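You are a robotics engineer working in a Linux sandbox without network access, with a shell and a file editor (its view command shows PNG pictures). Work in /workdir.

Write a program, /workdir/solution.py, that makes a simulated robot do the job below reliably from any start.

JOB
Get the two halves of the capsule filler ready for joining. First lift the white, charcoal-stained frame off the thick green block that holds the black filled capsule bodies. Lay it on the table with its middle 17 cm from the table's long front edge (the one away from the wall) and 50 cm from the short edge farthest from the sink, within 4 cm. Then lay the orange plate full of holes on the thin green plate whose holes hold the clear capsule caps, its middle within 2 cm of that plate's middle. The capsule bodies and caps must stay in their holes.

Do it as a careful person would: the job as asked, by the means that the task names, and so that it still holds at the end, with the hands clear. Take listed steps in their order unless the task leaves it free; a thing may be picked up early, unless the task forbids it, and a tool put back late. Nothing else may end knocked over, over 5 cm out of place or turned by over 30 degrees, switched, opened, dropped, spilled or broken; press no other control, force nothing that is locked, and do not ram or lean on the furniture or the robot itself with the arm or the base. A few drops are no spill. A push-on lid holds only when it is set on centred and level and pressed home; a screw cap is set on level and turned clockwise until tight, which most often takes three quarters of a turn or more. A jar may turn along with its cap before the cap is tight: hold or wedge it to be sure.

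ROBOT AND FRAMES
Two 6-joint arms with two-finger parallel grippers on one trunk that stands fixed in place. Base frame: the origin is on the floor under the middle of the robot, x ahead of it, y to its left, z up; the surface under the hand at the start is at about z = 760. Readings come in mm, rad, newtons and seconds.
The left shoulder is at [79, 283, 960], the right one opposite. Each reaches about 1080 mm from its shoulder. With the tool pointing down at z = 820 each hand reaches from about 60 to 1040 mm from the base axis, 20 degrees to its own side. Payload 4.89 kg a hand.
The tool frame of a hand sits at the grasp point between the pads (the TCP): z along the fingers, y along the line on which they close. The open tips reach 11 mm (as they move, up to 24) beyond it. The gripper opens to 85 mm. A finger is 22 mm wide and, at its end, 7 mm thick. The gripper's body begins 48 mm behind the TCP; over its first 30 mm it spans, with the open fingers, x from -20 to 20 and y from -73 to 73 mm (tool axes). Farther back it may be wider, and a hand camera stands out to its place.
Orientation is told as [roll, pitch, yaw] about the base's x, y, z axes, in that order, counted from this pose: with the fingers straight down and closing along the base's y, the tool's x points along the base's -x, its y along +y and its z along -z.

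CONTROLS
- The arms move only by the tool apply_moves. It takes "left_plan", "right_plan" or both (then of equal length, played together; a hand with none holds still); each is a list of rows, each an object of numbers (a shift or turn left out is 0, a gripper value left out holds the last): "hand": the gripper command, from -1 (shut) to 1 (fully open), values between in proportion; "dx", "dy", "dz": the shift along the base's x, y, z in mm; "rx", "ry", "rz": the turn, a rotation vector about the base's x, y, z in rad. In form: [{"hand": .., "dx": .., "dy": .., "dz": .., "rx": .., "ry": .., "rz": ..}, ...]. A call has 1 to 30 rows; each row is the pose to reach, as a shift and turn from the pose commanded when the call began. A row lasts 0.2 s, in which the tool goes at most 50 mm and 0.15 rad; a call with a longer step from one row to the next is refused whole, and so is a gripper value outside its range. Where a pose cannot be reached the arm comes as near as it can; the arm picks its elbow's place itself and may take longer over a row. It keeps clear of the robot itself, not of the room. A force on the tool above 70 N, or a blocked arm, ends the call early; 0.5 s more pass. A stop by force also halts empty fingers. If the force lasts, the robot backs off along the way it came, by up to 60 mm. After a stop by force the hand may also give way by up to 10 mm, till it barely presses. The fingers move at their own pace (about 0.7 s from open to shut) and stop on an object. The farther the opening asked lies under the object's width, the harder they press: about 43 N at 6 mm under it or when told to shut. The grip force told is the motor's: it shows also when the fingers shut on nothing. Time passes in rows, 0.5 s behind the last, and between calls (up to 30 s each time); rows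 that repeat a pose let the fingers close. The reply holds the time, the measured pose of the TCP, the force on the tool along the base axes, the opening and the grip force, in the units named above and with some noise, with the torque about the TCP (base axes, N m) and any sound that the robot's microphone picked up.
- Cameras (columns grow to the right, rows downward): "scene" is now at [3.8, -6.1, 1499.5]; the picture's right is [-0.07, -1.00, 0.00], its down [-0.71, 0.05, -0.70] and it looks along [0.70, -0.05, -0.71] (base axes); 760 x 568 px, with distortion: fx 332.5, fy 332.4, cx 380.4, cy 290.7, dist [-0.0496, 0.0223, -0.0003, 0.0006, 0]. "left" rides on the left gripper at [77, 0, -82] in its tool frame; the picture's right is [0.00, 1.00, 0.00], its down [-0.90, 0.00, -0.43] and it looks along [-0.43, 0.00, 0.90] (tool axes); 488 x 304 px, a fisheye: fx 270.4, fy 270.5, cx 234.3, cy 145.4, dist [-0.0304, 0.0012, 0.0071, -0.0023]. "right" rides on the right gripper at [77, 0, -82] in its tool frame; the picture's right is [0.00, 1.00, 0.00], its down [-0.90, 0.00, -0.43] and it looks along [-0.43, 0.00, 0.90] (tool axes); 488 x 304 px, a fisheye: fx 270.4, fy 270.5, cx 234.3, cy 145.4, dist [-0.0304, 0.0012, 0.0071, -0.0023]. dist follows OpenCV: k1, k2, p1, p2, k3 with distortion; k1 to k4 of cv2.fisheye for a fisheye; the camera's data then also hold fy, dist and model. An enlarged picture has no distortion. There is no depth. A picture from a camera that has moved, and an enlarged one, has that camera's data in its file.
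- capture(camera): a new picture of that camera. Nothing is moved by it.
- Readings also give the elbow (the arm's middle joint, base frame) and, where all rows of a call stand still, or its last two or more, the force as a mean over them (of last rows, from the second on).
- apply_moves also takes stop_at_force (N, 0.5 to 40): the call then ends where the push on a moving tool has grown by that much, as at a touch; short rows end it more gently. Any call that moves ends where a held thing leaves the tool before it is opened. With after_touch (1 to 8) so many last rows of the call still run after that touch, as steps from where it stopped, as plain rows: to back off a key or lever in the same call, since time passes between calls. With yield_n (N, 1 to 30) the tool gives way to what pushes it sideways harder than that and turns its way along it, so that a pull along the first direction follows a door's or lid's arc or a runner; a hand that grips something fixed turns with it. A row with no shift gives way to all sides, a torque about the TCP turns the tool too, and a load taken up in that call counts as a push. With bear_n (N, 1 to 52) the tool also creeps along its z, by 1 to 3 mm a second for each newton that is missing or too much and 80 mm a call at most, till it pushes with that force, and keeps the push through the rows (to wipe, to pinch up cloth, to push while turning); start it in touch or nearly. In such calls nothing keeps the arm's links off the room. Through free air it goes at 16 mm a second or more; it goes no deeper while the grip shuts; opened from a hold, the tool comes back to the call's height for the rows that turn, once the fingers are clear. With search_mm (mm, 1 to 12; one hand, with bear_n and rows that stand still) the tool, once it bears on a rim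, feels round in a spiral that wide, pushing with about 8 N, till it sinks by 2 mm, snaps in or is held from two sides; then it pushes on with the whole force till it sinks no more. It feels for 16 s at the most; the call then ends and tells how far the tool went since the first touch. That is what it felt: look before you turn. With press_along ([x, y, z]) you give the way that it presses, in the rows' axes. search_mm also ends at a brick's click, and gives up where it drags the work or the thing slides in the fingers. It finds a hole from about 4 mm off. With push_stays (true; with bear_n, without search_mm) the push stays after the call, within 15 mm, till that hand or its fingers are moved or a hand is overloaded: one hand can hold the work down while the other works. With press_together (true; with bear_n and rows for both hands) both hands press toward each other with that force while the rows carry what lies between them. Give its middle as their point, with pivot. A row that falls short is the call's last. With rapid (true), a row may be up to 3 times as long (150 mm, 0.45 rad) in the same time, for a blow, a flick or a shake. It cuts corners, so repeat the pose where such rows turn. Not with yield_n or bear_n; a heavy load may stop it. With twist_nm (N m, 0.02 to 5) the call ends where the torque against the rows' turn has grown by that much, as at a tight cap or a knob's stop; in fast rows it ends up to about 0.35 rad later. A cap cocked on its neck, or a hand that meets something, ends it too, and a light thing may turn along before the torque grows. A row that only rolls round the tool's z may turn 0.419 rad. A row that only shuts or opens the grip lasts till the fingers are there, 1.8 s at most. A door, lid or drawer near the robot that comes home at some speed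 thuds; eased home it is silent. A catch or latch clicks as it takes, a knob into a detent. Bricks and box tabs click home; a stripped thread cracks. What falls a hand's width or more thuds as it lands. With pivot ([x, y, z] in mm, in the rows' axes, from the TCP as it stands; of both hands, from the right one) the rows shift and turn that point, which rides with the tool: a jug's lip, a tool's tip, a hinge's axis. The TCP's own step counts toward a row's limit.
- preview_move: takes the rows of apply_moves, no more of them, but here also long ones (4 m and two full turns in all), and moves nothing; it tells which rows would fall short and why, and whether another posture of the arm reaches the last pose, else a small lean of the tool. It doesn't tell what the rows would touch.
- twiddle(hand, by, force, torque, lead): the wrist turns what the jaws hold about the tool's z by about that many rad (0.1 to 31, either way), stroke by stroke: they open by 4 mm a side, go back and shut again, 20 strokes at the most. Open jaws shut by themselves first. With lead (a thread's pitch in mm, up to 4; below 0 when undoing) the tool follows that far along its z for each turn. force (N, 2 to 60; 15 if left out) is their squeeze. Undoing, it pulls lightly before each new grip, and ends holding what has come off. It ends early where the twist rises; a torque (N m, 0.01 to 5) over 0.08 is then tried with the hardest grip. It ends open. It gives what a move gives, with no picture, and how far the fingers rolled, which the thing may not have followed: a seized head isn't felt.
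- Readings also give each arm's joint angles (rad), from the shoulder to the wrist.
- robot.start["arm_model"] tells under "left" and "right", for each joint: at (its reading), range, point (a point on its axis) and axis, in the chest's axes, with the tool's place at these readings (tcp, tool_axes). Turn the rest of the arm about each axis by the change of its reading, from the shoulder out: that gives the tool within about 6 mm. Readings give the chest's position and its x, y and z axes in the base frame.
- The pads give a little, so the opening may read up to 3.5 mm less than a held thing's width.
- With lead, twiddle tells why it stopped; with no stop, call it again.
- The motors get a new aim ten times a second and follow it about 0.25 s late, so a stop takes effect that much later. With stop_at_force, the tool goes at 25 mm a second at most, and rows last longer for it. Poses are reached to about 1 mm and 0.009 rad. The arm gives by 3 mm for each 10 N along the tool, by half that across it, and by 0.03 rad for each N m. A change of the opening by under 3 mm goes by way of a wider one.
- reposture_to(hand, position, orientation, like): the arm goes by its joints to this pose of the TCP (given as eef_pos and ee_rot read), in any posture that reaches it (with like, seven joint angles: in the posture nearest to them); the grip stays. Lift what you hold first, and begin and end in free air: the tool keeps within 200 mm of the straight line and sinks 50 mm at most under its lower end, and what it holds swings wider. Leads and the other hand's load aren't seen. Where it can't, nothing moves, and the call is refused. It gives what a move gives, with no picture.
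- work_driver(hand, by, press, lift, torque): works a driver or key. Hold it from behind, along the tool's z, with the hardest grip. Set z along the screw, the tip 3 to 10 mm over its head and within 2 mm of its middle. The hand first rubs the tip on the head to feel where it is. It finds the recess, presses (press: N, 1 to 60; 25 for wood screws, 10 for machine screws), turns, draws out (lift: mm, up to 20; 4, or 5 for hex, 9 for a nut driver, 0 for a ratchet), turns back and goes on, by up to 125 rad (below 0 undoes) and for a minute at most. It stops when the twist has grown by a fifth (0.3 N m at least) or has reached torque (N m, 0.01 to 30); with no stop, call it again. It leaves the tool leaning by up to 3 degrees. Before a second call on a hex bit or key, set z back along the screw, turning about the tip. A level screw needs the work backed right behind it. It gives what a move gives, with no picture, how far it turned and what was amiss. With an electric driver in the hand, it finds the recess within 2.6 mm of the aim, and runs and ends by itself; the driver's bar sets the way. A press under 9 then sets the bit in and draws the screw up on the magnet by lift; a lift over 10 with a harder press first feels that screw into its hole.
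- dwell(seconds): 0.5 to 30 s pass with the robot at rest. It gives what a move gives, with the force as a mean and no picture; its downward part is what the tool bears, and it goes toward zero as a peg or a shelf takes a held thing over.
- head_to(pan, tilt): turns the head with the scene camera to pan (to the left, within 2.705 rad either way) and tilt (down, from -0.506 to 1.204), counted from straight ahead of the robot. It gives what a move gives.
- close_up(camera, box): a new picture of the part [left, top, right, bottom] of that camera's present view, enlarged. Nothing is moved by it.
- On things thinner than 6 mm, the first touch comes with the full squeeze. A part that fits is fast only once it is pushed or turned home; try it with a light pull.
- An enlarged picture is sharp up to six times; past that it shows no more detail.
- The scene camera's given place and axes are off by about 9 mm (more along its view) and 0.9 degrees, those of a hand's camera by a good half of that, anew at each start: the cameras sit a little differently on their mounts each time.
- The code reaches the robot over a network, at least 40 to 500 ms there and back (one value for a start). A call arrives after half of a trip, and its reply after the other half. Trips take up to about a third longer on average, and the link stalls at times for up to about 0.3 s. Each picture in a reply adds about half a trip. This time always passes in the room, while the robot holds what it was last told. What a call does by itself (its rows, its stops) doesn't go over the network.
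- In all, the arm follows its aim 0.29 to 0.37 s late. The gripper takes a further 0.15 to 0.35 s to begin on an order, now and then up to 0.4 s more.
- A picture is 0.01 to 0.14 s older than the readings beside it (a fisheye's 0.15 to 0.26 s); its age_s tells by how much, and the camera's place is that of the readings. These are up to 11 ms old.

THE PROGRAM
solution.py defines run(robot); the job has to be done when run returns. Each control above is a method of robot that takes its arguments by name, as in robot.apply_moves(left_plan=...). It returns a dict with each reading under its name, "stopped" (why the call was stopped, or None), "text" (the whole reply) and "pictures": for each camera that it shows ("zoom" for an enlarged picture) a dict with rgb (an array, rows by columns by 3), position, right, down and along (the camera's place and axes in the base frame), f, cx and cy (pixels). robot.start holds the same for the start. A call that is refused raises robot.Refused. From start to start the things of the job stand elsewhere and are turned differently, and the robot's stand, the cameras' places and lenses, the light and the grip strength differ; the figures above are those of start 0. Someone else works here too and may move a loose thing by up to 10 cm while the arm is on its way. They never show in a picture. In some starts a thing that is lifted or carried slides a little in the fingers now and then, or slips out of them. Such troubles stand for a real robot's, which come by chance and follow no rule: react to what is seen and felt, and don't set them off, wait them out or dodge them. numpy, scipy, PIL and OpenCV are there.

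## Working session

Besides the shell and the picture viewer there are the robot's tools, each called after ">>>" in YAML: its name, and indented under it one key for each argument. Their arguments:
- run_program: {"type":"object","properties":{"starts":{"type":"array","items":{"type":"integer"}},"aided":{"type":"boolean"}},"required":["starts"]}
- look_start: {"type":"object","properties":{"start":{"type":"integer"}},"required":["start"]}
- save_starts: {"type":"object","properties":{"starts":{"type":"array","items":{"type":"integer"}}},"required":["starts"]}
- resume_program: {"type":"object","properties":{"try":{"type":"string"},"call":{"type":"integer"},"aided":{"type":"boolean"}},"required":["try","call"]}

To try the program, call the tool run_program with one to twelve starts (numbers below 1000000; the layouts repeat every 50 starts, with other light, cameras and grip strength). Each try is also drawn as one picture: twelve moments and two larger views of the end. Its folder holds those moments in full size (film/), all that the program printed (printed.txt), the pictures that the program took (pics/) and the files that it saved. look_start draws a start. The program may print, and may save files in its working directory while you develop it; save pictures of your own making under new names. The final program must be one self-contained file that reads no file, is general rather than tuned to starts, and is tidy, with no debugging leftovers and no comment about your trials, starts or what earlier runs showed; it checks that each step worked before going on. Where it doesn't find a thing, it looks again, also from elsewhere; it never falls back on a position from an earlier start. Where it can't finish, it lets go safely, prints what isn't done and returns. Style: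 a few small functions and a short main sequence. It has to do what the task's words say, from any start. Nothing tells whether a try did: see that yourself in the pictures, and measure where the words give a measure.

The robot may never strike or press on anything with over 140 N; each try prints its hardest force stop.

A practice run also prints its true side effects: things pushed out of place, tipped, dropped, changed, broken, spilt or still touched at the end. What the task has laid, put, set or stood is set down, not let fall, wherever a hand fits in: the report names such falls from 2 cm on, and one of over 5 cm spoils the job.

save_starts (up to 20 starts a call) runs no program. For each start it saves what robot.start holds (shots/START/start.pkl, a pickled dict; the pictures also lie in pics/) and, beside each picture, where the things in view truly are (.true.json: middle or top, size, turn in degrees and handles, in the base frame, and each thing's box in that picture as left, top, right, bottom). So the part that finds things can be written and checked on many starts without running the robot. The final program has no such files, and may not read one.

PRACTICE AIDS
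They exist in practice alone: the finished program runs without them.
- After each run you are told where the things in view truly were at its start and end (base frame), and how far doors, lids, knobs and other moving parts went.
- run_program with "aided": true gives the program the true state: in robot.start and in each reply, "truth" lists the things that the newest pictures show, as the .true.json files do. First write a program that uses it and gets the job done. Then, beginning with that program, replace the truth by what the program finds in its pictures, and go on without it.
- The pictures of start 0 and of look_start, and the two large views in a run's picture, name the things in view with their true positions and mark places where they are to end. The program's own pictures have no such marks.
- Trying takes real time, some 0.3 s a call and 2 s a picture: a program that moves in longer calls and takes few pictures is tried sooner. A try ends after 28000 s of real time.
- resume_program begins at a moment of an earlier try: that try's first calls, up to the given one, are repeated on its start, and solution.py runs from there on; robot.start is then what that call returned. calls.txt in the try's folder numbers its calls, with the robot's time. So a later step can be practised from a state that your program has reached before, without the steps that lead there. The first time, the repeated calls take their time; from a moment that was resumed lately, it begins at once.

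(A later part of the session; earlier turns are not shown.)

```bash
cd /workdir; ls; wc -l dev/*.py; sed -n 1,330p dev/main.py
```

```text
dev
pics
runs
shots
solution.py
start0
    15 dev/clear.py
    96 dev/collect.py
   105 dev/dbg.py
     7 dev/ed.py
   103 dev/exp2.py
    19 dev/gen.py
    19 dev/layouts.py
    16 dev/lg.py
    36 dev/lib0.py
    14 dev/logs.py
   949 dev/main.py
   894 dev/main_v1.py
    10 dev/mont.py
    30 dev/p0.py
    10 dev/prev.py
    34 dev/reach.py
    54 dev/stress.py
    18 dev/summ.py
    29 dev/t1.py
    25 dev/t2.py
     6 dev/t3.py
   271 dev/vis.py
  2760 total
"""Gets the two halves of a capsule filler ready for joining.

The left hand pinches a rail of the frame, lifts it off the block and lays it on the table.
The orange plate is wider than a gripper, so both hands squeeze it between their fingertips
and lay it on the cap plate, holes over caps.

Lengths are in mm and angles in rad. A pose is a 4 x 4 matrix in the base frame; that of a
part lies in the middle of its underside.
"""
from collections import namedtuple
from itertools import product

import cv2
import numpy as np
from numpy.linalg import inv, norm
from scipy.ndimage import maximum_filter
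from scipy.optimize import least_squares
from scipy.spatial.transform import Rotation

TABLE_Z = 760.0
FROM_FRONT_EDGE = 170.0
FROM_LEFT_EDGE = 500.0      # the sink stands beyond the table's right end
IN_PLACE = 38.0             # how far the cap plate may end from where it was found

# half: half its width; holes: the height at which its holes show; channel: the colour in
# which they show best.
Part = namedtuple("Part", "name half height holes channel")
ORANGE = Part("orange plate", 76.3, 9.0, 9.0, 0)
GREEN = Part("cap plate", 76.3, 16.0, 13.0, 1)
BLOCK = Part("block", 80.0, 48.0, 36.0, 1)
FRAME = Part("frame", 80.0, 20.5, None, None)
# Half width, height and the side from which the edge can be seen (1 outside, -1 inside).
FRAME_EDGES = (80, 20.5, 0), (63.5, 20.5, 0), (80, 0, 1), (63.5, 6, -1)
CAP_FACE = 12.0             # height of the cap plate's face, from which the caps stand out
FRAME_SEAT = 31.0           # height at which the frame sits on the block
RAIL = 16.5                 # width of the frame's rails
PITCH = 13.0                # distance from hole to hole
HOLES = np.vstack([PITCH * np.array(list(product(np.arange(10) - 4.5, repeat=2))),
                   list(product((-68.0, 68.0), repeat=2))])

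SIDE = {"left": 1, "right": -1}
QUARTER = np.pi / 2
DOWN = np.diag([-1.0, 1.0, -1.0, 1.0])
OPENING = 40.0              # of the fingers, unless they pinch or press
HOVER = 60.0                # height from which the hands come down on a part
CARRY_HEIGHT = 26.0
GAP = 8.0                   # between fingertip and plate before the squeeze
SQUEEZE = 8.0               # how far each hand aims into the plate, for about 14 N
MAX_STRETCH = 808.0         # shoulder to wrist, with the elbow still a little bent


class Setback(Exception):
    """A step did not work out and has to be looked at afresh."""


# Geometry

def pose(at=(0, 0, 0), turn=(0, 0, 0)):
    """A pose, or a stack of them, from positions and rotation vectors."""
    at, turn = np.broadcast_arrays(np.asarray(at, float), np.asarray(turn, float))
    T = np.tile(np.eye(4), at.shape[:-1] + (1, 1))
    T[..., :3, :3] = Rotation.from_rotvec(turn.copy()).as_matrix()
    T[..., :3, 3] = at
    return T


def level(xy, angle=0.0, above=0.0):
    return pose((xy[0], xy[1], TABLE_Z + above), (0, 0, angle))


def levelled(T, above=0.0):
    return level(place(T), yaw(T), above)


def raised(T, by):
    return pose((0, 0, by)) @ T


def place(T):
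    return T[..., :3, 3]


def height(T):
    return T[2, 3] - TABLE_Z


def yaw(T):
    return np.arctan2(T[1, 0], T[0, 0])


def apart(A, B):
    return norm((place(A) - place(B))[..., :2], axis=-1)


def lies_flat(T, above=0.0):
    return abs(height(T) - above) < 4.5 and T[2, 2] > np.cos(0.04)


def difference(A, B):
    """Shift and rotation vector that take pose A to pose B."""
    return np.r_[place(B) - place(A), Rotation.from_matrix(B[:3, :3] @ A[:3, :3].T).as_rotvec()]


def between(A, B, share):
    step = difference(A, B) * share
    return pose(place(A) + step[:3], step[3:]) @ pose(-place(A)) @ A


def quarter_turns(T):
    """The four poses that describe one square part, the least turned first."""
    return sorted((T @ pose(turn=(0, 0, k * QUARTER)) for k in range(4)), key=lambda U: abs(yaw(U)))


def carried(T, points):
    return np.asarray(points, float) @ np.swapaxes(T[..., :3, :3], -1, -2) + T[..., None, :3, 3]


def mirrored(*points):
    return np.array([(i * x, j * y, z) for x, y, z in points for i in (1, -1) for j in (1, -1)])


def footprint(part, T, inset=3):
    ticks = np.linspace(inset - part.half, part.half - inset, 13)
    return carried(T, list(product(ticks, ticks, [0])))


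def floor_under(points, things, margin):
    """For each point, the z of the table or of the highest thing within the margin of it."""
    floor = np.full(points.shape[:-1], TABLE_Z)
    for part, T in things.items():
        over = abs(carried(inv(T), points)[..., :2]).max(-1) < part.half + margin
        floor = np.maximum(floor, over * (T[2, 3] + part.height))
    return floor


def in_the_way(things, part, T, margin):
    """Height of the highest thing under or beside a part at T; zero on the bare table."""
    return floor_under(footprint(part, T), things, margin).max() - TABLE_Z


def without(things, part):
    return {other: T for other, T in things.items() if other is not part}


# Pictures

class View:
    """A picture, with its camera's pose corrected by that camera's mounting error."""

    def __init__(self, camera, picture, mounts):
        self.camera, self.lens, self.mounts = camera, picture, mounts
        self.rgb = np.asarray(picture["rgb"], np.float32)
        self.told = pose(picture["position"])
        self.told[:3, :3] = np.column_stack([picture[k] for k in ("right", "down", "along")])

    def pixels(self, points):
        lens, T = self.lens, self.told @ self.mounts[self.camera]
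        rays = (points - place(T)) @ T[:3, :3]
        xy = rays[..., :2] / np.maximum(rays[..., 2:], 1e-3)
        if "dist" in lens:
            r = norm(xy, axis=-1, keepdims=True) + 1e-9
            if lens["model"] == "fisheye":
                angle = np.arctan(r)
                xy = xy * angle / r * np.polyval([*lens["dist"][::-1], 1], angle ** 2)
            else:
                xy = xy * (1 + lens["dist"][0] * r ** 2 + lens["dist"][1] * r ** 4)
        return xy * (lens["f"], lens.get("fy", lens["f"])) + (lens["cx"], lens["cy"])

    def mm_per_pixel(self, T):
        return norm(place(T) - place(self.told)) / self.lens["f"]

    def flattened(self, plane, half, step):
        """The picture as seen square on to a plane, and each pixel's point in that plane."""
        x, y = np.meshgrid(*[np.arange(-half, half + step / 2, step)] * 2)
        grid = np.dstack([x, y, 0 * x])
        return sample(self.rgb, self.pixels(carried(plane, grid))), grid


def sample(image, pixels):
    return cv2.remap(image, pixels.astype(np.float32), None, cv2.INTER_LINEAR)


def blur(image, sigma):
    return cv2.GaussianBlur(image.astype(np.float32), (0, 0), sigma)


def peaks(score, spacing, least):
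    """Rows and columns of a score's local maxima, the highest first."""
    rows, cols = np.nonzero((score == maximum_filter(score, spacing)) & (score > least))
    order = np.argsort(-score[rows, cols])
    return rows[order], cols[order]


def colours(rgb):
    """Masks of what has the colour of each plate."""
    r, g, b = np.moveaxis(rgb + 4, -1, 0)
    green = (g > 1.15 * r) & (g > 1.1 * b)
    dark = (r + g + b < 0.3 * np.percentile(r + g + b, 80)) & rgb.any(-1)
    return {ORANGE: (r > 1.55 * g) & (r > 2.2 * b) & (r > 50), GREEN: green, BLOCK: green | dark}


def coloured_spots(view, part):
    """Level poses at which a patch of the part's colour and size lies, the likeliest first."""
    plane = level((850, 0), above=part.holes)
    image, grid = view.flattened(plane, 640, 4)
    share = blur(colours(image)[part], 11)
    return [level(xy) for xy in carried(plane, grid[peaks(share, 35, 0.3)])[:6]]


def find_holes(view, plane, channel):
    """Middles of dark round spots of a capsule's width, in the plane's own axes."""
    step = 0.5
    image, grid = view.flattened(plane, 140, step)
    gy, gx = np.gradient(blur(np.log(image[..., channel] + 10), 1))
    size = np.sqrt(gx ** 2 + gy ** 2 + 0.06 ** 2)
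    y, x = np.mgrid[-14:15, -14:15] * step
    r = np.hypot(x, y) + 1e-9
    ring = np.exp(-0.5 * ((r - 4.3) / 0.6) ** 2)
    ring /= ring.sum() * r
    score = cv2.filter2D(gx / size, -1, ring * x) + cv2.filter2D(gy / size, -1, ring * y)
    around = blur(image, 6)
    score *= around[..., channel] > 0.9 * around.max(2)
    rows, cols = (index + 1 for index in peaks(score[1:-1, 1:-1], 13, 0.35))
    holes = grid[rows, cols]
    for axis, (dr, dc) in enumerate(((0, 1), (1, 0))):
        before, at, after = (score[rows + k * dr, cols + k * dc] for k in (-1, 0, 1))
        holes[:, axis] += step * (after - before) / (4 * at - 2 * after - 2 * before + 1e-9)
    return holes


def match_holes(view, part, guess):
    """The part's holes that a view shows near the guess: (view, points on the part, pixels)."""
    plane = guess @ pose((0, 0, part.holes))
    holes = find_holes(view, plane, part.channel)
    spots = holes[:, 0] + 1j * holes[:, 1]
    links = (spots[:, None] - spots).ravel()
    links = links[abs(abs(links) - PITCH) < 3]
    heading = np.exp(0.25j * np.angle(np.sum(links ** 4)))
    rows = [links[abs(np.angle(links / way)) < 0.3] for way in (heading, 1j * heading)]
    if min(map(len, rows)) < 8:
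        return view, np.zeros((0, 3)), np.zeros((0, 2))
    cells = holes[:, :2] @ inv([(np.median(row.real), np.median(row.imag)) for row in rows])
    phase = np.angle(-np.exp(2j * np.pi * cells).sum(0)) / (2 * np.pi)
    middles = phase + np.array(list(product(range(-4, 5), repeat=2)))
    gaps = norm((middles[:, None] + HOLES / PITCH)[:, :, None] - cells, axis=-1)
    votes = (gaps.min(2) < 0.16) @ np.repeat((1, 3), (100, 4))
    gaps = gaps[np.argmax(votes - 0.5 * norm(middles, axis=1))]
    seen = gaps.min(1) < 0.16
    points = np.column_stack([HOLES[seen], np.full(seen.sum(), part.holes)])
    return view, points, view.pixels(carried(plane, holes[gaps.argmin(1)[seen]]))


def misfit(T, view, points, pixels):
    """How far, across the line of sight, points of a part at T lie from where they were seen."""
    return (view.pixels(carried(T, points)) - pixels).ravel() * view.mm_per_pixel(T)


def solve(residuals, count):
    return least_squares(lambda x: np.concatenate(residuals(x)), np.zeros(count),
                         loss="soft_l1", f_scale=0.3, x_scale="jac", max_nfev=60).x


def fit_holes(views, part, guess):
    """Pose of a plate near the guess, or None where too few of its holes show."""
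    matches = sorted((match_holes(view, part, guess) for view in views), key=lambda m: -len(m[1]))
    T, used = guess, [m for m in matches[:1] if len(m[1]) >= 30]
    for _ in range(2):
        if not used:
            return None
        x = solve(lambda x: [misfit(T @ pose(x[:3], x[3:]), *m) for m in used], 6)
        T = T @ pose(x[:3], x[3:])
        used = [m for m in matches if len(m[1]) >= 15 and np.mean(abs(misfit(T, *m))) < 2]
    return T


def fit_mounts(mounts, shots):
    """Sets the cameras' mounting errors so that they agree on plates that lie on the table.

    A shot is a plate's rough pose and its matches at one moment. Returns the worst misfit.
    """
    def residuals(x):
        errors, shifts = x[:18].reshape(3, 6), x[18:].reshape(-1, 3)
        mounts.update({camera: pose(e[:3], e[3:]) for camera, e in zip(mounts, errors)})
        found = [misfit(T @ pose((dx, dy, 0), (0, 0, angle)), *match)
                 for (T, matches), (dx, dy, angle) in zip(shots, shifts) for match in matches]
        return found + [(errors * np.repeat((0.1, 60), 3)).ravel()]

    return max(np.median(abs(r)) for r in residuals(solve(residuals, 18 + 3 * len(shots)))[:-1])


def edge_field(view):
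    """Strength and direction, as a doubled angle, of a picture's edges."""
    gy, gx = np.gradient(blur(np.log(view.rgb + 25), 1), axis=(0, 1))
    field = np.dstack([(gx * gx - gy * gy).sum(2), 2 * (gx * gy).sum(2)])
    return field / ((gx * gx + gy * gy).sum(2, keepdims=True) + 0.002)


def edge_scores(poses, view, field, samples):
    """For each pose, how well the frame's visible edges fall on edges of the picture."""
    sides = pose(turn=np.outer(range(4), (0, 0, QUARTER)))
    marks = [((x, x * y, z), (0, 1, 0), (facing, 0, 0))
             for x, z, facing in FRAME_EDGES for y in np.linspace(-0.85, 0.85, samples)]
    points, ways, facings = (carried(sides, column).reshape(-1, 3) for column in zip(*marks))
    visible = np.sum((carried(inv(poses), [place(view.told)]) - points) * facings, axis=2) >= 0
    pixels = view.pixels(carried(poses, points))
    u, v = np.moveaxis(view.pixels(carried(poses, points + ways)) - pixels, -1, 0)
    straight, diagonal = np.moveaxis(sample(field, pixels), -1, 0)
    agreement = ((v * v - u * u) * straight - 2 * u * v * diagonal) / (u * u + v * v + 1e-9)
    return np.sum(agreement * visible, axis=1) / visible.sum(1)


def fit_frame(views, poses):
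    """The frame's pose, refined from the best of a stack of poses, and how well its edges fit."""
    chance, freedom = np.random.default_rng(0), np.repeat((1, 0.01), 3)
    edges = [edge_field(view) for view in views]
    for width, kept, samples in ((3.0, 24, 6), (1.5, 8, 12), (0.6, 3, 16)):
        fields = [blur(e, width / view.mm_per_pixel(poses[0])) for view, e in zip(views, edges)]

        def rate(stack):
            return np.mean([edge_scores(stack, *pair, samples) for pair in zip(views, fields)], 0)

        scores = np.concatenate([rate(poses[i:i + 5000]) for i in range(0, len(poses), 5000)])
        poses = poses[np.argsort(-scores)[:kept]]
        for _ in range(8):
            steps = chance.normal(size=(100, 6)) * freedom * np.linspace(0, width, 100)[:, None]
            tries = poses[:, None] @ pose(steps[:, :3], steps[:, 3:])
            scores = rate(tries.reshape(-1, 4, 4)).reshape(len(poses), -1)
            poses = tries[np.arange(len(poses)), scores.argmax(1)]
    return poses[scores.max(1).argmax()], scores.max()
```

```bash
cd /workdir; sed -n 330,680p dev/main.py
```

```text
def poses_around(T, rises=(0,)):
    """A grid of shifted and turned poses of a square part."""
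    shifts, turns = np.arange(-108, 109, 6), np.radians(np.arange(-45, 45, 5))
    grid = np.array(list(product(shifts, shifts, rises, [0], [0], turns)))
    return T @ pose(grid[:, :3], grid[:, 3:])


def fit_covered(views, cover, guess):
    """Rough pose of the cap plate, from the green and the bare table round the orange plate."""
    poses = poses_around(guess)
    body = np.vstack([footprint(GREEN, pose(), 8), footprint(GREEN, pose((0, 0, CAP_FACE)), 4)])
    outline = np.vstack([footprint(ORANGE, cover @ pose((0, 0, z)), 0) for z in (0, ORANGE.height)])
    scores = -0.1 * norm(carried(poses, body[:1]) - carried(guess, body[:1]), axis=(1, 2))
    scores -= 0.1 * apart(poses, guess)
    for view in views:
        light = blur(view.rgb.sum(2), 1)
        bare = light > 0.6 * np.percentile(light, 80)
        evidence = np.where(colours(blur(view.rgb, 1))[GREEN], 1, -2 * bare).astype(np.float32)
        cv2.fillConvexPoly(evidence, cv2.convexHull(view.pixels(outline).astype(np.int32)), 0)
        scores += np.concatenate([sample(evidence, view.pixels(carried(stack, body))).sum(1)
                                  for stack in np.array_split(poses, 20)])
    return poses[scores.argmax()]


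def find_table_edge(view, start, heading):
    """The first long straight edge beyond a point on the table: (outward normal, offset)."""
    best, edge = 0, None
    for angle in heading + np.radians(np.arange(-10, 10.1, 0.5)):
        plane = level(start, angle) @ pose((450, 0, 0))
        image, grid = view.flattened(plane, 350, 2)
        steps = np.gradient(blur(np.log(image[25:-25] + 10), 1), axis=1)
        low, high = np.percentile(steps, (35, 65), axis=0)
        strength = np.maximum(low, -high).max(1)
        found = np.flatnonzero((strength == maximum_filter(strength, 9)) & (strength > 0.02))
        if len(found) and strength[found[0]] > best:
            best = strength[found[0]]
            edge = plane[:2, 0], plane[:2, 0] @ plane[:2, 3] + grid[0, found[0], 0]
    return edge


# Planning

def tip_reach(opening):
    """How far the fingertips stand beyond the TCP."""
    return np.sqrt(57.5 ** 2 - (opening / 2 - 5.5) ** 2) - 33


def fingertips(opening):
    return mirrored((11, opening / 2 + 7, tip_reach(opening)))


def arm_shape(hand, tools):
    """For tool poses: the arm's stretch, and the middles of its wrist joints and forearm."""
    shoulder = np.array((60, 420 * SIDE[hand], 960))
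    third = place(tools) - 242 * tools[..., :3, 2]
    x, y, _ = np.moveaxis(third - shoulder, -1, 0)
    heading = np.arctan2(y, x) + SIDE[hand] * np.arcsin(134 / np.maximum(np.hypot(x, y), 134))
    across = np.stack([-np.sin(heading), np.cos(heading), 0 * heading], axis=-1)
    link = np.cross(tools[..., :3, 2], across)
    second = third - 100 * link / norm(link, axis=-1, keepdims=True)
    first = second + SIDE[hand] * 134 * across
    joints = third, second, (first + second) / 2, first, 0.85 * first + 0.15 * shoulder
    return norm(first - shoulder, axis=-1), np.stack(joints, axis=-2)


def usable(hand, tools, things, opening=OPENING):
    """For tool poses: whether the arm reaches them and keeps off the table and the things."""
    stretch, joints = arm_shape(hand, tools)
    y, z = opening / 2, tip_reach(opening)
    links = mirrored((11, y + 10, z - 22), (11, y + 14, z - 35), (14, y + 31, z - 48),
                     (20, 68, -70), (38, 38, -80))
    camera = list(product((62, 95), (-18, 18), (-72, -100)))
    fine = stretch < MAX_STRETCH
    for points, margin, room in ((carried(tools, fingertips(opening)), 5, -1),
                                 (carried(tools, np.vstack([links, camera])), 8, 7),
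                                 (joints, 60, 65)):
        fine &= np.all(points[..., 2] - floor_under(points, things, margin) > room, axis=-1)
    return fine


def gaze(hand, T, roll=0.0):
    """Tool pose from which the hand's camera looks at a part and leaves the head its view."""
    for pitch, distance, swing in product((0.25, 0.5, 0.75), (290, 380), (0.95, 0.7)):
        R = pose(turn=(0, 0, -SIDE[hand] * swing)) @ pose(turn=(0, -pitch, 0)) @ DOWN
        sight = R[:3, :3] @ (-0.43, 0, 0.9)
        tool = pose(place(T) - distance * sight, SIDE[hand] * roll * sight) @ R @ pose((-77, 0, 82))
        if usable(hand, tool, {}):
            return tool
    raise Setback("a part lies too far away to look at")


def side_grip(hand, lean, pitch, gap, rise):
    """Tool pose, in the orange plate's axes, with its outer fingertip at the plate's side.

    The hand leans outward, so that its inner finger clears the plate, and pitches toward the
    robot for reach. Its lowest corner is rise above the plate's underside.
    """
    side = SIDE[hand]
    R = pose(turn=(0, -pitch, 0)) @ pose(turn=(-side * lean, 0, 0)) @ DOWN
    x, y, _ = R[:3, :3] @ (12 * np.sin(pitch), side * OPENING / 2, tip_reach(OPENING))
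    lowest = carried(R, fingertips(OPENING))[:, 2].min()
    return pose((-x, side * (ORANGE.half + gap) - y, rise - lowest)) @ R


class Carry:
    """A two-handed carry of the orange plate, with the tilts of the hands that suit it best."""

    def __init__(self, start, end, things):
        self.start, self.end = start, end
        self.rise = GREEN.height - CAP_FACE + 0.8 if lies_flat(start, CAP_FACE - 2.5) else 1.8
        self.height = max(CARRY_HEIGHT, height(start) + 10)
        self.cost = 12 * abs(yaw(end) - yaw(start)) + 6 * abs(yaw(start)) + 6 * abs(yaw(end))
        self.length = apart(start, end) + 100 * abs(yaw(end) - yaw(start))
        self.tilts, self.seat = {}, np.eye(4)
        for hand in SIDE:
            if self.cost < np.inf:
                self.cost += self.choose_tilts(hand, things)

    def plate(self, share):
        return between(levelled(self.start, self.height), levelled(self.end, self.height), share)

    def grip(self, hand, share, gap, tilts=None):
        first, last, pitch = self.tilts[hand] if tilts is None else tilts
        return side_grip(hand, first + share * (last - first), pitch, gap, self.rise)

    def tools(self, plate, share, gap=-SQUEEZE):
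        return {hand: plate @ self.seat @ self.grip(hand, share, gap) for hand in SIDE}

    def correct(self, seen, meant):
        """Allows from now on for the way the plate was seen to sit between the hands."""
        self.seat = inv(seen) @ meant @ self.seat

    def choose_tilts(self, hand, things):
        """Picks the hand's lean at both ends and its pitch; returns how awkward they are."""
        stages = [(raised(self.start, HOVER), 0, GAP), (self.start, 0, GAP),
                  (raised(self.end, 5), 1, GAP), (raised(self.end, HOVER), 1, GAP)]
        stages += [(self.plate(share), share, -SQUEEZE) for share in np.linspace(0, 1, 5)]
        if any(in_the_way(things, ORANGE, T, 5) > CARRY_HEIGHT for T, _, _ in stages[5:]):
            return np.inf
        leans, best = np.radians((15, 22, 30, 38, 45)), np.inf
        for first, last, pitch in product(leans[:3], leans, np.radians((0, 10, 20, 30))):
            cost = 60 * pitch + 20 * (abs(first - 0.38) + abs(last - 0.38) + abs(last - first))
            if cost >= best:
                continue
            tools = np.array([T @ self.grip(hand, share, gap, (first, last, pitch))
                              for T, share, gap in stages])
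            cost += max(0, arm_shape(hand, tools)[0].max() - 785)
            if cost < best and usable(hand, tools, things).all():
                best, self.tilts[hand] = cost, (first, last, pitch)
        return best


def plan_carry(start, end, things):
    """The easiest carry from one pose to another, or None."""
    starts, ends = ([U for U in quarter_turns(T) if -1.1 < yaw(U) < 1.45] for T in (start, end))
    carries = [Carry(a, b, without(things, ORANGE)) for a, b in product(starts, ends)]
    return min((c for c in carries if c.cost < np.inf), key=lambda c: c.cost, default=None)


def nearer_places(T, front_edge):
    """Poses on the table toward the robot from a plate's pose, the closest first."""
    normal, offset = front_edge
    for distance, angle in product((20, 32, 50, 80, 120, 160, 200, 240),
                                   np.radians((180, 155, 205, 130, 230, 100, 260))):
        U = pose((distance * np.cos(angle), distance * np.sin(angle), 0)) @ levelled(T)
        if offset - normal @ U[:2, 3] > 110:
            yield U


def plan_slide(part, start, end, things):
    """(hand, tool pose, shift) to draw a plate by a fingertip on its leading rim, or None."""
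    others = {other: T for other, T in without(things, part).items() if apart(T, start) > 30}
    if any(in_the_way(others, part, between(start, end, share), 5) for share in (0.35, 0.7, 1)):
        return None
    shift = (place(end) - place(start)) * (1, 1, 0)
    way = shift @ start[:3, :3]
    way *= (71 if part is GREEN else 62) / abs(way).max()
    rim = carried(start, [(way[0], way[1], min(part.height, CAP_FACE))])[0]
    hands = sorted(SIDE, key=lambda hand: -SIDE[hand] * rim[1])
    for pitch, hand, U in product((0, 0.25, 0.5), hands, quarter_turns(start)[:3]):
        R = pose(turn=(0, 0, yaw(U))) @ pose(turn=(0, -pitch, 0)) @ DOWN
        tool = pose(rim) @ R @ pose((-11 * np.sign(pitch), 0, -tip_reach(0)))
        off_caps = abs(carried(inv(start) @ tool, fingertips(0))[:, :2]).max(1).min() > 63.5
        tools = np.array([raised(pose(s) @ tool, z) for s in (0 * shift, shift) for z in (0, HOVER)])
        if (off_caps or part is ORANGE) and usable(hand, tools, others, 0).all():
            return hand, tool, shift
    return None


def plan_pinch(frame, things):
    """The frame's pose, turned so that its left rail is one that can be pinched, and the grip."""
    for pitch, T in product((0, 0.3), quarter_turns(frame)[:3]):
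        R = pose(turn=(0, -pitch, 0)) @ DOWN
        lowest = carried(R, fingertips(RAIL))[:, 2].min()
        for y in (FRAME.half - RAIL / 2, RAIL / 2 - FRAME.half):
            grip = pose((0, y, (5 if lies_flat(frame) else 9) - lowest)) @ R
            tools = np.array([T @ grip, raised(T @ grip, HOVER)])
            if usable("left", tools, without(without(things, FRAME), BLOCK)).all():
                return T, grip
    raise Setback("no rail of the frame can be reached")


# The robot

class Rig:
    """The robot, the poses its hands aim at, and what it has seen so far."""

    def __init__(self, robot):
        self.robot, self.reading = robot, robot.start
        self.aim = {hand: self.tool(hand) for hand in SIDE}
        self.mounts = {camera: np.eye(4) for camera in ("scene", *SIDE)}
        self.overview = self.front_edge = self.goal = self.caps_home = None
        self.things, self.holding = {}, []

    def tool(self, hand):
        turn = Rotation.from_euler("xyz", self.reading[hand + "_ee_rot"]).as_rotvec()
        return pose(self.reading[hand + "_eef_pos"], turn) @ DOWN

    def outward(self, hand):
        way = (place(self.aim["left"]) - place(self.aim["right"])) * (1, 1, 0)
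        return SIDE[hand] * way / norm(way)

    def squeezes(self, least=3.5):
        return all(self.outward(hand) @ self.reading[hand + "_force"] > least for hand in SIDE)

    def pinches(self):
        return 8 < self.reading["left_gripper_width"] < 28 and self.reading["left_finger_force"] > 8

    def move(self, *waypoints, step=45, opening=None, **options):
        """Goes through {hand: pose} waypoints, so many mm a row; tells whether it got there."""
        rows = [{hand: self.aim[hand] for hand in waypoints[0]}]
        for goal in waypoints:
            last = rows[-1]
            steps = [difference(last[hand], goal[hand]) for hand in goal]
            count = int(max(max(norm(s[:3]), 330 * norm(s[3:])) for s in steps) / step) + 1
            rows += [{hand: between(last[hand], goal[hand], (i + 1) / count) for hand in goal}
                     for i in range(count)]
        rows = rows[1:] + rows[-1:] * 2
        return all(self.play(rows[i:i + 30], opening, options) for i in range(0, len(rows), 30))

    def play(self, rows, opening, options):
        keys = "dx", "dy", "dz", "rx", "ry", "rz"
        fingers = {} if opening is None else {"hand": opening / 42.5 - 1}
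        plans = {hand + "_plan": [dict(zip(keys, difference(self.aim[hand], row[hand]).tolist()),
                                       **fingers) for row in rows] for hand in rows[0]}
        self.reading = self.robot.apply_moves(**plans, **options)
        arrived = not self.reading["stopped"] and "short by" not in self.reading["text"]
        self.aim.update(rows[-1] if arrived else {hand: self.tool(hand) for hand in rows[0]})
        return arrived

    def shift(self, hands, by, **options):
        return self.move({hand: pose(by) @ self.aim[hand] for hand in hands}, **options)

    def descend(self, tools, *heights):
        """Brings free hands gently down to these heights over their poses.

        It makes up for the error that their readings show, and notes what a fingertip meets.
        """
        for above in heights:
            goal = {hand: raised(T, above) for hand, T in tools.items()}
            arrived = self.move(goal, step=4, stop_at_force=5)
            for hand in tools:
                error = place(self.tool(hand)) - place(self.aim[hand])
                self.aim[hand] = pose(error * (0.5, 0.5, 0.8)) @ self.aim[hand]
                if not arrived and f"({hand} hand)" in self.reading["text"]:
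                    self.note_obstacle(hand)
            require(arrived, "a hand met something on its way down")

    def note_obstacle(self, hand):
        tips = carried(self.tool(hand), fingertips(self.reading[hand + "_gripper_width"]))
        tip = tips[tips[:, 2].argmin()]
        self.things[Part("obstacle", 4, tip[2] + 1 - TABLE_Z, None, None)] = level(tip)

    def set_down(self):
        """Lowers whatever still hangs in the hands until it touches."""
        borne = sum(self.reading[hand + "_force"][2] for hand in self.holding) > 2
        if self.holding and (self.pinches() or self.squeezes(1)) and not borne:
            self.shift(self.holding, (0, 0, -HOVER - 10), step=2.5, stop_at_force=4)

    def let_go(self):
        """Frees what the hands hold and lifts them clear."""
        if len(self.holding) == 2:
            self.move({hand: pose((SQUEEZE + GAP - 2) * self.outward(hand)) @ self.aim[hand]
                       for hand in SIDE}, step=3)
        elif self.holding:
            self.shift(self.holding, (0, 0, 0), opening=OPENING)
        clear = {hand: raised(T, HOVER) for hand, T in self.aim.items() if height(T) < 130}
        if clear and not self.move(clear, step=20):
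            self.move(clear, step=20)
        self.holding = []

    def park(self):
        goal = {hand: level((400, 600 * side), above=240) @ DOWN for hand, side in SIDE.items()}
        if any(apart(T, self.aim[hand]) > 20 for hand, T in goal.items()):
            self.move(goal, opening=OPENING)

    def look(self, camera):
        view = View(camera, self.robot.capture(camera=camera)["pictures"][camera], self.mounts)
        if camera == "scene":
            self.overview = view
        return view

    def zoom(self, T, view=None):
        """Enlarged picture of a part, by the head or by the camera that just took the view."""
        view = view or self.overview
        size = np.array(view.rgb.shape[1::-1])
        middle = np.clip(view.pixels(place(raised(T, 15))), 20, size - 20)
        half = np.array((175, 135)) / view.mm_per_pixel(T)
        box = np.clip([middle - half, middle + half], 0, size).astype(int).ravel().tolist()
        picture = self.robot.close_up(camera=view.camera, box=box)["pictures"]["zoom"]
        return View(view.camera, picture, self.mounts)

    def outlooks(self):
        """Views of the table: by the head with the arms aside, then by each hand from above."""
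        self.park()
        yield self.look("scene")
        for hand, side in SIDE.items():
            for y in (450, 100):
                self.move({hand: level((620, y * side), above=340) @ pose(turn=(0, 0.1, 0)) @ DOWN})
                yield self.look(hand)
            self.park()


def require(condition, otherwise):
    if not condition:
        raise Setback(otherwise)


# Finding things

def find_plate(rig, view, part):
    """Pose of a plate in a wide view, checked and measured on an enlarged picture, or None."""
    for spot in coloured_spots(view, part):
        T = fit_holes([rig.zoom(spot, view)], part, spot)
        if T is not None and (part is ORANGE or abs(height(T)) < 10):
            return levelled(T) if part is not ORANGE or lies_flat(T) else T
    cover = rig.things.get(ORANGE)
    if part is GREEN and cover is not None and not lies_flat(cover):
        return fit_covered([rig.zoom(cover, view)], cover, levelled(cover))
    return None


def survey(rig, *parts):
    """Finds these plates anew, from other viewpoints if need be."""
    missing = list(parts)
    for view in rig.outlooks():
        for part in list(missing):
            T = find_plate(rig, view, part)
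            if T is not None:
```

```bash
cd /workdir; sed -n '680,$p' dev/main.py; cat dev/ed.py
```

```text
            if T is not None:
                rig.things[part] = T
                missing.remove(part)
        if not missing:
            return
    raise Setback(f"the {missing[0].name} is not to be seen")


def find_frame(rig):
    """Finds the frame where the hand last had it, else at the block or on the way from it."""
    block = rig.things[BLOCK]
    for guess in (rig.things.get(FRAME, block), between(block, rig.goal, 0.5), block, rig.goal):
        guess = levelled(guess)
        rig.move({"left": gaze("left", guess)}, opening=85)
        views = [rig.zoom(guess), rig.look("left")]
        T, score = fit_frame(views, poses_around(guess, (0, FRAME_SEAT / 2, FRAME_SEAT)))
        if score > 0.33:
            rig.things[FRAME] = T
            if lies_flat(T, FRAME_SEAT):
                rig.things[BLOCK] = levelled(T)
            return T
    raise Setback("the frame is not to be seen")


def follow_frame(rig, expected):
    """The frame's exact pose near the left hand, where it should still be about as expected."""
    nearby = expected @ pose(list(product((-5, 0, 5), repeat=3)))
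    T, score = fit_frame([rig.zoom(expected), rig.look("left")], nearby)
    require(score > 0.26, "the frame is not where it should be")
    rig.things[FRAME] = T
    return T


def follow_orange(rig, expected, within, over=None):
    """The orange plate's exact pose between the hands; checks the cap plate that it is over."""
    views = [rig.look(hand) for hand in SIDE]
    T = fit_holes(views, ORANGE, expected)
    require(T is not None and apart(T, expected) < within, "the orange plate is not where it was")
    if over is not None:
        require(apart(fit_covered(views, T, over), over) < 20, "the cap plate is not where it was")
    return T


# The steps

def calibrate(rig):
    """Finds how the cameras sit on their mounts, from the plates' holes as they all see them."""
    rig.robot.head_to(pan=0.0, tilt=0.8)
    rig.mounts.update({camera: np.eye(4) for camera in rig.mounts})
    shots = []
    for part, hands, rolls in ((ORANGE, SIDE, (-0.6, 0.6)), (GREEN, ["right"], (0.0,))):
        survey(rig, part)
        T = rig.things[part] = levelled(rig.things[part])
        for roll in rolls:
            rig.move({hand: gaze(hand, T, roll) for hand in hands})
            views = [rig.zoom(T)] + [rig.zoom(T, rig.look(hand)) for hand in hands]
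            matches = [match_holes(view, part, T) for view in views]
            require(all(len(m[1]) > 75 for m in matches), f"the {part.name} is not where it was")
            shots.append((T, matches))
        require(fit_mounts(rig.mounts, shots) < 0.6, "the cameras disagree")


def measure_table(rig):
    """Finds the frame's place from the table's front edge and its left one."""
    survey(rig, BLOCK)
    for view in rig.outlooks():
        edges = [find_table_edge(view, place(rig.things[BLOCK]), way) for way in (np.pi, QUARTER)]
        if all(edges) and abs(edges[0][0] @ edges[1][0]) < 0.04:
            normals, offsets = zip(*edges)
            rig.front_edge = edges[0]
            rig.goal = level(inv(normals) @ np.subtract(offsets, (FROM_FRONT_EDGE, FROM_LEFT_EDGE)))
            return
    raise Setback("the table's edges are not to be seen")


def slide(rig, part, ends):
    """Draws a plate over the table to the first of these poses that it can."""
    start = rig.things[part]
    plan = next(filter(None, (plan_slide(part, start, end, rig.things) for end in ends)), None)
    require(plan, f"there is no way to draw the {part.name} to a better place")
    hand, tool, shift = plan
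    rig.move({hand: raised(tool, HOVER)}, opening=0)
    rig.descend({hand: tool}, 30, 10)
    seen = fit_holes([rig.zoom(start), rig.look(hand)], part, start)
    require(seen is not None and apart(seen, start) < 6, f"the {part.name} is not where it was")
    rig.move({hand: raised(tool, -5)}, step=2, stop_at_force=3)
    rig.move(*[{hand: rig.aim[hand]}] * 5, {hand: pose(shift) @ rig.aim[hand]},
             step=5, bear_n=9, press_along=[0, 0, -1])
    rig.aim[hand] = rig.tool(hand)
    rig.let_go()
    survey(rig, ORANGE, GREEN)


def pinch_frame(rig):
    """Takes the frame by a rail and lifts it clear; returns its pose."""
    frame, grip = plan_pinch(find_frame(rig), rig.things)
    rig.move({"left": raised(frame @ grip, HOVER)}, opening=OPENING)
    rig.descend({"left": frame @ grip}, 35, 18)
    seen = follow_frame(rig, frame)
    frame = levelled(seen) if lies_flat(frame) else seen
    rig.descend({"left": frame @ grip}, 0)
    rig.holding = ["left"]
    rig.move({"left": frame @ grip}, opening=0)
    require(rig.pinches(), "the fingers missed the frame")
    lowest = footprint(FRAME, frame)[:, 2].min() - TABLE_Z
    rise = max(in_the_way(without(rig.things, FRAME), FRAME, frame, 40) + 7 - lowest, 15)
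    require(rig.shift(["left"], (0, 0, rise), step=5) and rig.pinches(), "the frame slipped out")
    return follow_frame(rig, raised(frame, rise))


def carry_frame(rig, frame, end):
    """Carries the held frame low over what lies on the way and sets it down at the end."""
    others, grip = without(rig.things, FRAME), inv(frame) @ rig.aim["left"]
    way = [between(frame, end, s) for s in np.linspace(0, 1, int(apart(frame, end) / 15) + 2)]
    way = [levelled(T, max(in_the_way(others, FRAME, T, 40) + 7, 15)) for T in way]
    arrived = rig.move(*({"left": T @ grip} for T in way), step=20)
    rig.things[FRAME] = rig.aim["left"] @ inv(grip)
    require(arrived and rig.pinches(), "the frame slipped out")
    rig.move({"left": raised(end, -10) @ grip}, step=2, stop_at_force=3)
    rig.let_go()


def frame_is_laid(rig):
    frame = find_frame(rig)
    return lies_flat(frame) and apart(frame, rig.goal) < 20


def lay_frame(rig):
    """Lifts the frame off the block, or from where it has got to, and lays it in its place."""
    survey(rig, ORANGE, GREEN)
    for part in (ORANGE, GREEN):
        if in_the_way({FRAME: rig.goal}, part, rig.things[part], 6):
            slide(rig, part, (T for T in nearer_places(rig.things[part], rig.front_edge)
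                              if not in_the_way({FRAME: rig.goal}, part, T, 20)))
    frame = pinch_frame(rig)
    end = min(quarter_turns(rig.goal), key=lambda T: norm(difference(frame, T)[3:]))
    carry_frame(rig, frame, end)
    require(frame_is_laid(rig), "the frame does not lie in its place")


def squeeze_orange(rig, carry):
    """Takes the orange plate between both hands and lifts it."""
    rig.move(carry.tools(raised(carry.start, HOVER), 0, GAP), opening=OPENING)
    rig.descend(carry.tools(carry.start, 0, GAP), 30, 12)
    seen = follow_orange(rig, carry.start, 8)
    carry.start = levelled(seen) if lies_flat(seen) else seen
    rig.descend(carry.tools(carry.start, 0, GAP), 10, 0)
    rig.holding = list(SIDE)
    rig.move(carry.tools(carry.start, 0, GAP), carry.tools(carry.start, 0), step=3)
    require(rig.squeezes(), "the hands missed the orange plate")
    lifted = raised(carry.start, carry.height - height(carry.start))
    rig.move(carry.tools(lifted, 0), carry.tools(carry.plate(0), 0), step=5)
    carry.correct(follow_orange(rig, carry.plate(0), 20), carry.plate(0))


def move_orange(rig, carry, first, last):
    """Moves the held plate from one share of its way to another."""
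    way = [carry.tools(carry.plate(share), share)
           for share in np.linspace(first, last, int(abs(last - first) * carry.length / 10) + 2)]
    require(rig.move(*way[1:], step=14), "the carry was stopped")
    require(rig.squeezes(), "the orange plate slipped out")


def carry_orange(rig, carry, onto=None):
    """Carries the orange plate in stages, lines it up by sight and sets it down."""
    squeeze_orange(rig, carry)
    shares = np.linspace(0, 1, int(carry.length / 100) + 2)
    for first, last in zip(shares, shares[1:]):
        move_orange(rig, carry, first, last)
        carry.correct(follow_orange(rig, carry.plate(last), 25), carry.plate(last))
    try:
        for plate in (raised(carry.end, 10), raised(carry.end, 8)):
            rig.move(carry.tools(plate, 1), step=3)
            carry.correct(follow_orange(rig, plate, 25, onto), plate)
    except Setback:
        if rig.squeezes():
            move_orange(rig, carry, 1, 0)
        raise
    rig.move(carry.tools(plate, 1), carry.tools(raised(carry.end, -2), 1), step=1, stop_at_force=4)
    rig.let_go()


def make_room(rig):
    """Moves one of the plates so that both hands can take the orange one to the cap plate."""
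    orange, green, things = rig.things[ORANGE], rig.things[GREEN], rig.things

    def within_reach(T):
        return plan_carry(raised(T, GREEN.height), raised(T, CAP_FACE), without(things, GREEN))

    if not lies_flat(orange):
        carries = (plan_carry(orange, T, things) for T in nearer_places(orange, rig.front_edge)
                   if not in_the_way(without(things, ORANGE), ORANGE, T, 25))
        carry = next(filter(None, carries), None)
        require(carry, "the hands cannot get at the orange plate")
        carry_orange(rig, carry)
        survey(rig, ORANGE, GREEN)
    elif not within_reach(green):
        rig.caps_home = green if rig.caps_home is None else rig.caps_home
        slide(rig, GREEN, filter(within_reach, nearer_places(green, rig.front_edge)))
    else:
        slide(rig, ORANGE, (T for T in nearer_places(orange, rig.front_edge)
                            if plan_carry(T, raised(green, CAP_FACE), things)))


def plates_are_stacked(rig):
    survey(rig, ORANGE, GREEN)
    orange = rig.things[ORANGE]
    return lies_flat(orange, CAP_FACE + 2) and apart(orange, rig.things[GREEN]) < 13


def stack_plates(rig):
    """Lays the orange plate on the cap plate."""
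    survey(rig, BLOCK)
    if plates_are_stacked(rig):
        return
    for _ in range(4):
        carry = plan_carry(rig.things[ORANGE], raised(rig.things[GREEN], CAP_FACE), rig.things)
        if carry:
            break
        make_room(rig)
    require(carry, "both hands cannot reach the plates")
    carry_orange(rig, carry, onto=rig.things[GREEN])
    require(plates_are_stacked(rig), "the orange plate does not lie on the cap plate's middle")


def put_back(rig):
    """Draws the stacked plates back if the cap plate had to be fetched from far away."""
    if rig.caps_home is None:
        return
    stack_plates(rig)
    top, home = rig.things[ORANGE], rig.caps_home
    if apart(top, home) > IN_PLACE:
        slide(rig, ORANGE, (level(place(between(top, home, share)), yaw(top), height(top))
                            for share in (1, 0.8, 0.6)))
        require(plates_are_stacked(rig) and apart(rig.things[ORANGE], home) < IN_PLACE,
                "the plates did not go back together")


def review(rig):
    """Makes sure that the frame still lies in its place."""
    if not frame_is_laid(rig):
        lay_frame(rig)


def persist(rig, step, tries=10):
    """Runs a step until it has worked; tells whether it has."""
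    for _ in range(tries):
        try:
            step(rig)
            return True
        except (Setback, rig.robot.Refused) as reason:
            print(f"{step.__name__}: {reason}")
            rig.set_down()
            rig.let_go()
    return False


def run(robot):
    rig = Rig(robot)
    if not all(persist(rig, step) for step in (calibrate, measure_table, lay_frame)):
        print("Not done: the frame is not in its place, nor the orange plate on the cap plate.")
    elif not persist(rig, stack_plates):
        print("Not done: the frame is laid, but the orange plate is not on the cap plate.")
    elif not persist(rig, put_back):
        print("Not done: the stacked plates are not back where the cap plate lay.")
    elif not persist(rig, review):
        print("Not done: the plates are stacked, but the frame has left its place.")
    else:
        print("Done: the frame lies in its place and the orange plate on the cap plate.")
    rig.park()
class F:
    def __init__(s,n='main.py'): s.n=n; s.s=open(n).read()
    def rep(s,a,b,n=1):
        assert s.s.count(a)==n,(a,s.s.count(a)); s.s=s.s.replace(a,b)
    def cut(s,a,b,new):
        i=s.s.index(a); j=s.s.index(b,i); s.s=s.s[:i]+new+s.s[j:]
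    def save(s): open(s.n,'w').write(s.s)
```

```bash
cd /workdir; cat dev/dbg.py; ls runs | tail -50; grep -h -i "fit_frame\|FALSE" runs/*/dbg.txt | awk '{print}' | tail -80
```

```text
# ---- development harness
import pickle, time, traceback
np.set_printoptions(precision=1, suppress=True, linewidth=200)
_LOG = []
_out = open('dbg.txt', 'w')
def _p(*a): print(*a, file=_out, flush=True)
def _f(T):
    if T is None: return 'None'
    return f"({T[0,3]:.1f},{T[1,3]:.1f},h{height(T):.1f},y{np.degrees(yaw(T)):.1f},t{np.degrees(np.arccos(min(1,abs(T[2,2])))):.1f})"
_TR = {}
_N = {'orange plate': 'middle plate', 'cap plate': 'capping plate face', 'frame': 'powder guard frame', 'block': 'sprung hole plate'}
def _t(part):
    t = _TR.get(_N[part.name])
    return '' if not t else f" true {t.get('centre', t.get('top'))} {t.get('yaw', 0) % 90} {t.get('tilt', '')}"
def _pack(v):
    d = dict(v.lens); d['rgb'] = cv2.imencode('.jpg', d['rgb'], [cv2.IMWRITE_JPEG_QUALITY, 97, cv2.IMWRITE_JPEG_SAMPLING_FACTOR, cv2.IMWRITE_JPEG_SAMPLING_FACTOR_444])[1]
    return v.camera, d, dict(v.mounts)
_fit_holes, _fit_frame, _fit_mounts, _plan_carry, _run, _fte, _slide = fit_holes, fit_frame, fit_mounts, plan_carry, run, find_table_edge, slide
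_mh = match_holes; _cnt = []
def match_holes(*a):
    m = _mh(*a); _cnt.append(len(m[1])); return m
def fit_holes(views, part, guess, *a, **k):
    _cnt.clear(); T = _fit_holes(views, part, guess, *a, **k)
    _p(len(_LOG), 'holes', part.name, _cnt, _f(guess), '->', _f(T), _t(part))
    _LOG.append(dict(kind='holes', part=part.name, views=[_pack(v) for v in views], guess=guess, T=T, truth=dict(_TR)))
    return T
_fit_covered = fit_covered
def fit_covered(views, cover, guess):
    t = time.process_time(); T = _fit_covered(views, cover, guess)
    _p(len(_LOG), 'covered', _f(guess), '->', _f(T), f'{time.process_time()-t:.1f}s', _t(GREEN))
    _LOG.append(dict(kind='covered', views=[_pack(v) for v in views], cover=cover, guess=guess, T=T, truth=dict(_TR)))
    return T
def fit_frame(views, poses):
    part = FRAME
    t = time.process_time(); T, s = _fit_frame(views, poses)
    _p(len(_LOG), 'edges', part.name, len(poses), '->', _f(T), f'{s:.2f} {time.process_time()-t:.1f}s', _t(part))
    _LOG.append(dict(kind='edges', part=part.name, views=[_pack(v) for v in views], guess=poses[len(poses)//2], n=len(poses), T=T, s=s, truth=dict(_TR)))
    return T, s
def fit_mounts(mounts, shots):
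    r = _fit_mounts(mounts, shots); _p('mounts', f'{r:.3f}', [[len(m[1]) for m in ms] for _, ms in shots])
    _LOG.append(dict(kind='mounts', shots=[(T, [(_pack(m[0]), m[1], m[2]) for m in ms]) for T, ms in shots], truth=dict(_TR)))
    return r
def plan_carry(a, b, *r, **k):
    t = time.process_time(); c = _plan_carry(a, b, *r, **k)
    if c: _p('plan', _f(c.start), _f(c.end), {h: np.degrees(v) for h, v in c.tilts.items()}, f'{c.cost:.0f} {time.process_time()-t:.1f}s')
    return c
def slide(rig, part, ends):
    a = rig.things[part]; _slide(rig, part, ends); s = place(rig.things[part]) - place(a); _p('slid', part.name, s); print('slid', part.name, s)
class _Robot:
    def __init__(s, r): s.r = r; s.start = r.start; s.Refused = r.Refused; s.n = 0
    def __getattr__(s, name):
        def call(**k):
            s.n += 1
            r = getattr(s.r, name)(**k)
            for t in r.get('truth') or []: _TR[t['name']] = t
            if name == 'apply_moves':
                who = [f.name for f in traceback.extract_stack() if f.name not in ('call', 'play', 'move', 'shift', '<genexpr>')][-1]
                _p(f"  #{s.n} {r['t']} {who}", *[f"{h[0]}{r[h+'_eef_pos']} F{r[h+'_force']} w{r[h+'_gripper_width']}" for h in SIDE if h + '_plan' in k])
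                for l in r['text'].split('\n'):
                    if not l.startswith(('left_', 'right_', 't:', 'chest', 'head', 'left joints', 'right joints')): _p('     >', l[:170])
            return r
        return call
def run(robot):
    import os; _p(os.getcwd(), list(robot.start))
    try: _run(_Robot(robot))
    finally: pickle.dump(_LOG, open('log.pkl', 'wb'))
_req = require
def require(c, why):
    if not c: _p('SETBACK', why)
    _req(c, why)
import os
_S = int(os.getcwd().split('start')[-1]) if 'start' in os.getcwd() else 0
_FAULT, _PAR, _DONE = _S // 1000, _S // 50 % 20, []
_carry_frame, _move_orange, _carry_orange = carry_frame, move_orange, carry_orange
def carry_frame(rig, frame, end):
    if _FAULT == 1 and not _DONE:
        _DONE.append(1); rig.shift(['left'], (-10 * _PAR, 0, 0), step=20); rig.shift(['left'], (0, 0, 0), opening=24); rig.shift(['left'], (0, 0, 0), opening=0)
        rig.things[FRAME] = pose((-10 * _PAR - 40, 0, 0)) @ frame
        require(False, 'FAULT dropped')
    return _carry_frame(rig, frame, end)
def move_orange(rig, carry, first, last):
    if _FAULT == 2 and not _DONE and last >= (_PAR + 1) / 20:
        s = (_PAR + 1) / 20
        _DONE.append(1); _move_orange(rig, carry, first, s); rig.move(carry.tools(carry.plate(s), s, 4), step=3)
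        require(False, 'FAULT dropped')
    return _move_orange(rig, carry, first, last)
def carry_orange(rig, carry, onto=None):
    if _FAULT in (3, 4) and not _DONE:
        _DONE.append(1); a = _PAR * np.pi / 4; d = pose((np.cos(a), np.sin(a), 0)); d[:3, 3] *= 60 if _PAR < 8 else 95
        carry = plan_carry(carry.start, d @ carry.end, rig.things); _p('FAULT', place(d))
        return _carry_orange(rig, carry, d @ onto if _FAULT == 3 else None)
    return _carry_orange(rig, carry, onto)
if _FAULT == 1: stack_plates = lambda rig: None
if _FAULT > 1: lay_frame = lambda rig: None
if _FAULT: put_back = review = lambda rig: None
_review = review
def review(rig):
    _review(rig)
    if _FAULT == 0 and _S < 100:
        for n, g in (('block', pose((30, 0, 0)) @ rig.things[BLOCK]), ('orange', levelled(rig.things[ORANGE]))):
            try: rig.move({"left": gaze("left", g)}, opening=85)
            except Setback: continue
            _p('FALSE', n); fit_frame([rig.zoom(g), rig.look("left")], poses_around(g, (0, 15, 31)))
008_start10
008_start12
008_start15
008_start2
008_start20
008_start29
008_start3
008_start6
008_start8
009_start1
009_start4
010_start0
010_start10
010_start12
010_start15
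010_start2
010_start6
010_start8
010_start9
011_start15
011_start17
011_start20
011_start22
011_start24
011_start6
012_start1053
012_start1155
012_start1257
012_start1361
012_start1463
012_start1614
012_start1716
012_start1768
013_start2411
013_start2603
013_start2655
013_start2757
013_start2863
013_start3016
013_start3119
013_start3221
014_start0
015_start52
015_start70
015_start73
015_start75
015_start76
015_start77
015_start78
015_start79
FALSE block
FALSE orange
FALSE block
FALSE orange
FALSE block
FALSE orange
FALSE block
FALSE orange
FALSE block
FALSE orange
FALSE block
FALSE orange
FALSE block
FALSE orange
FALSE block
FALSE orange
```

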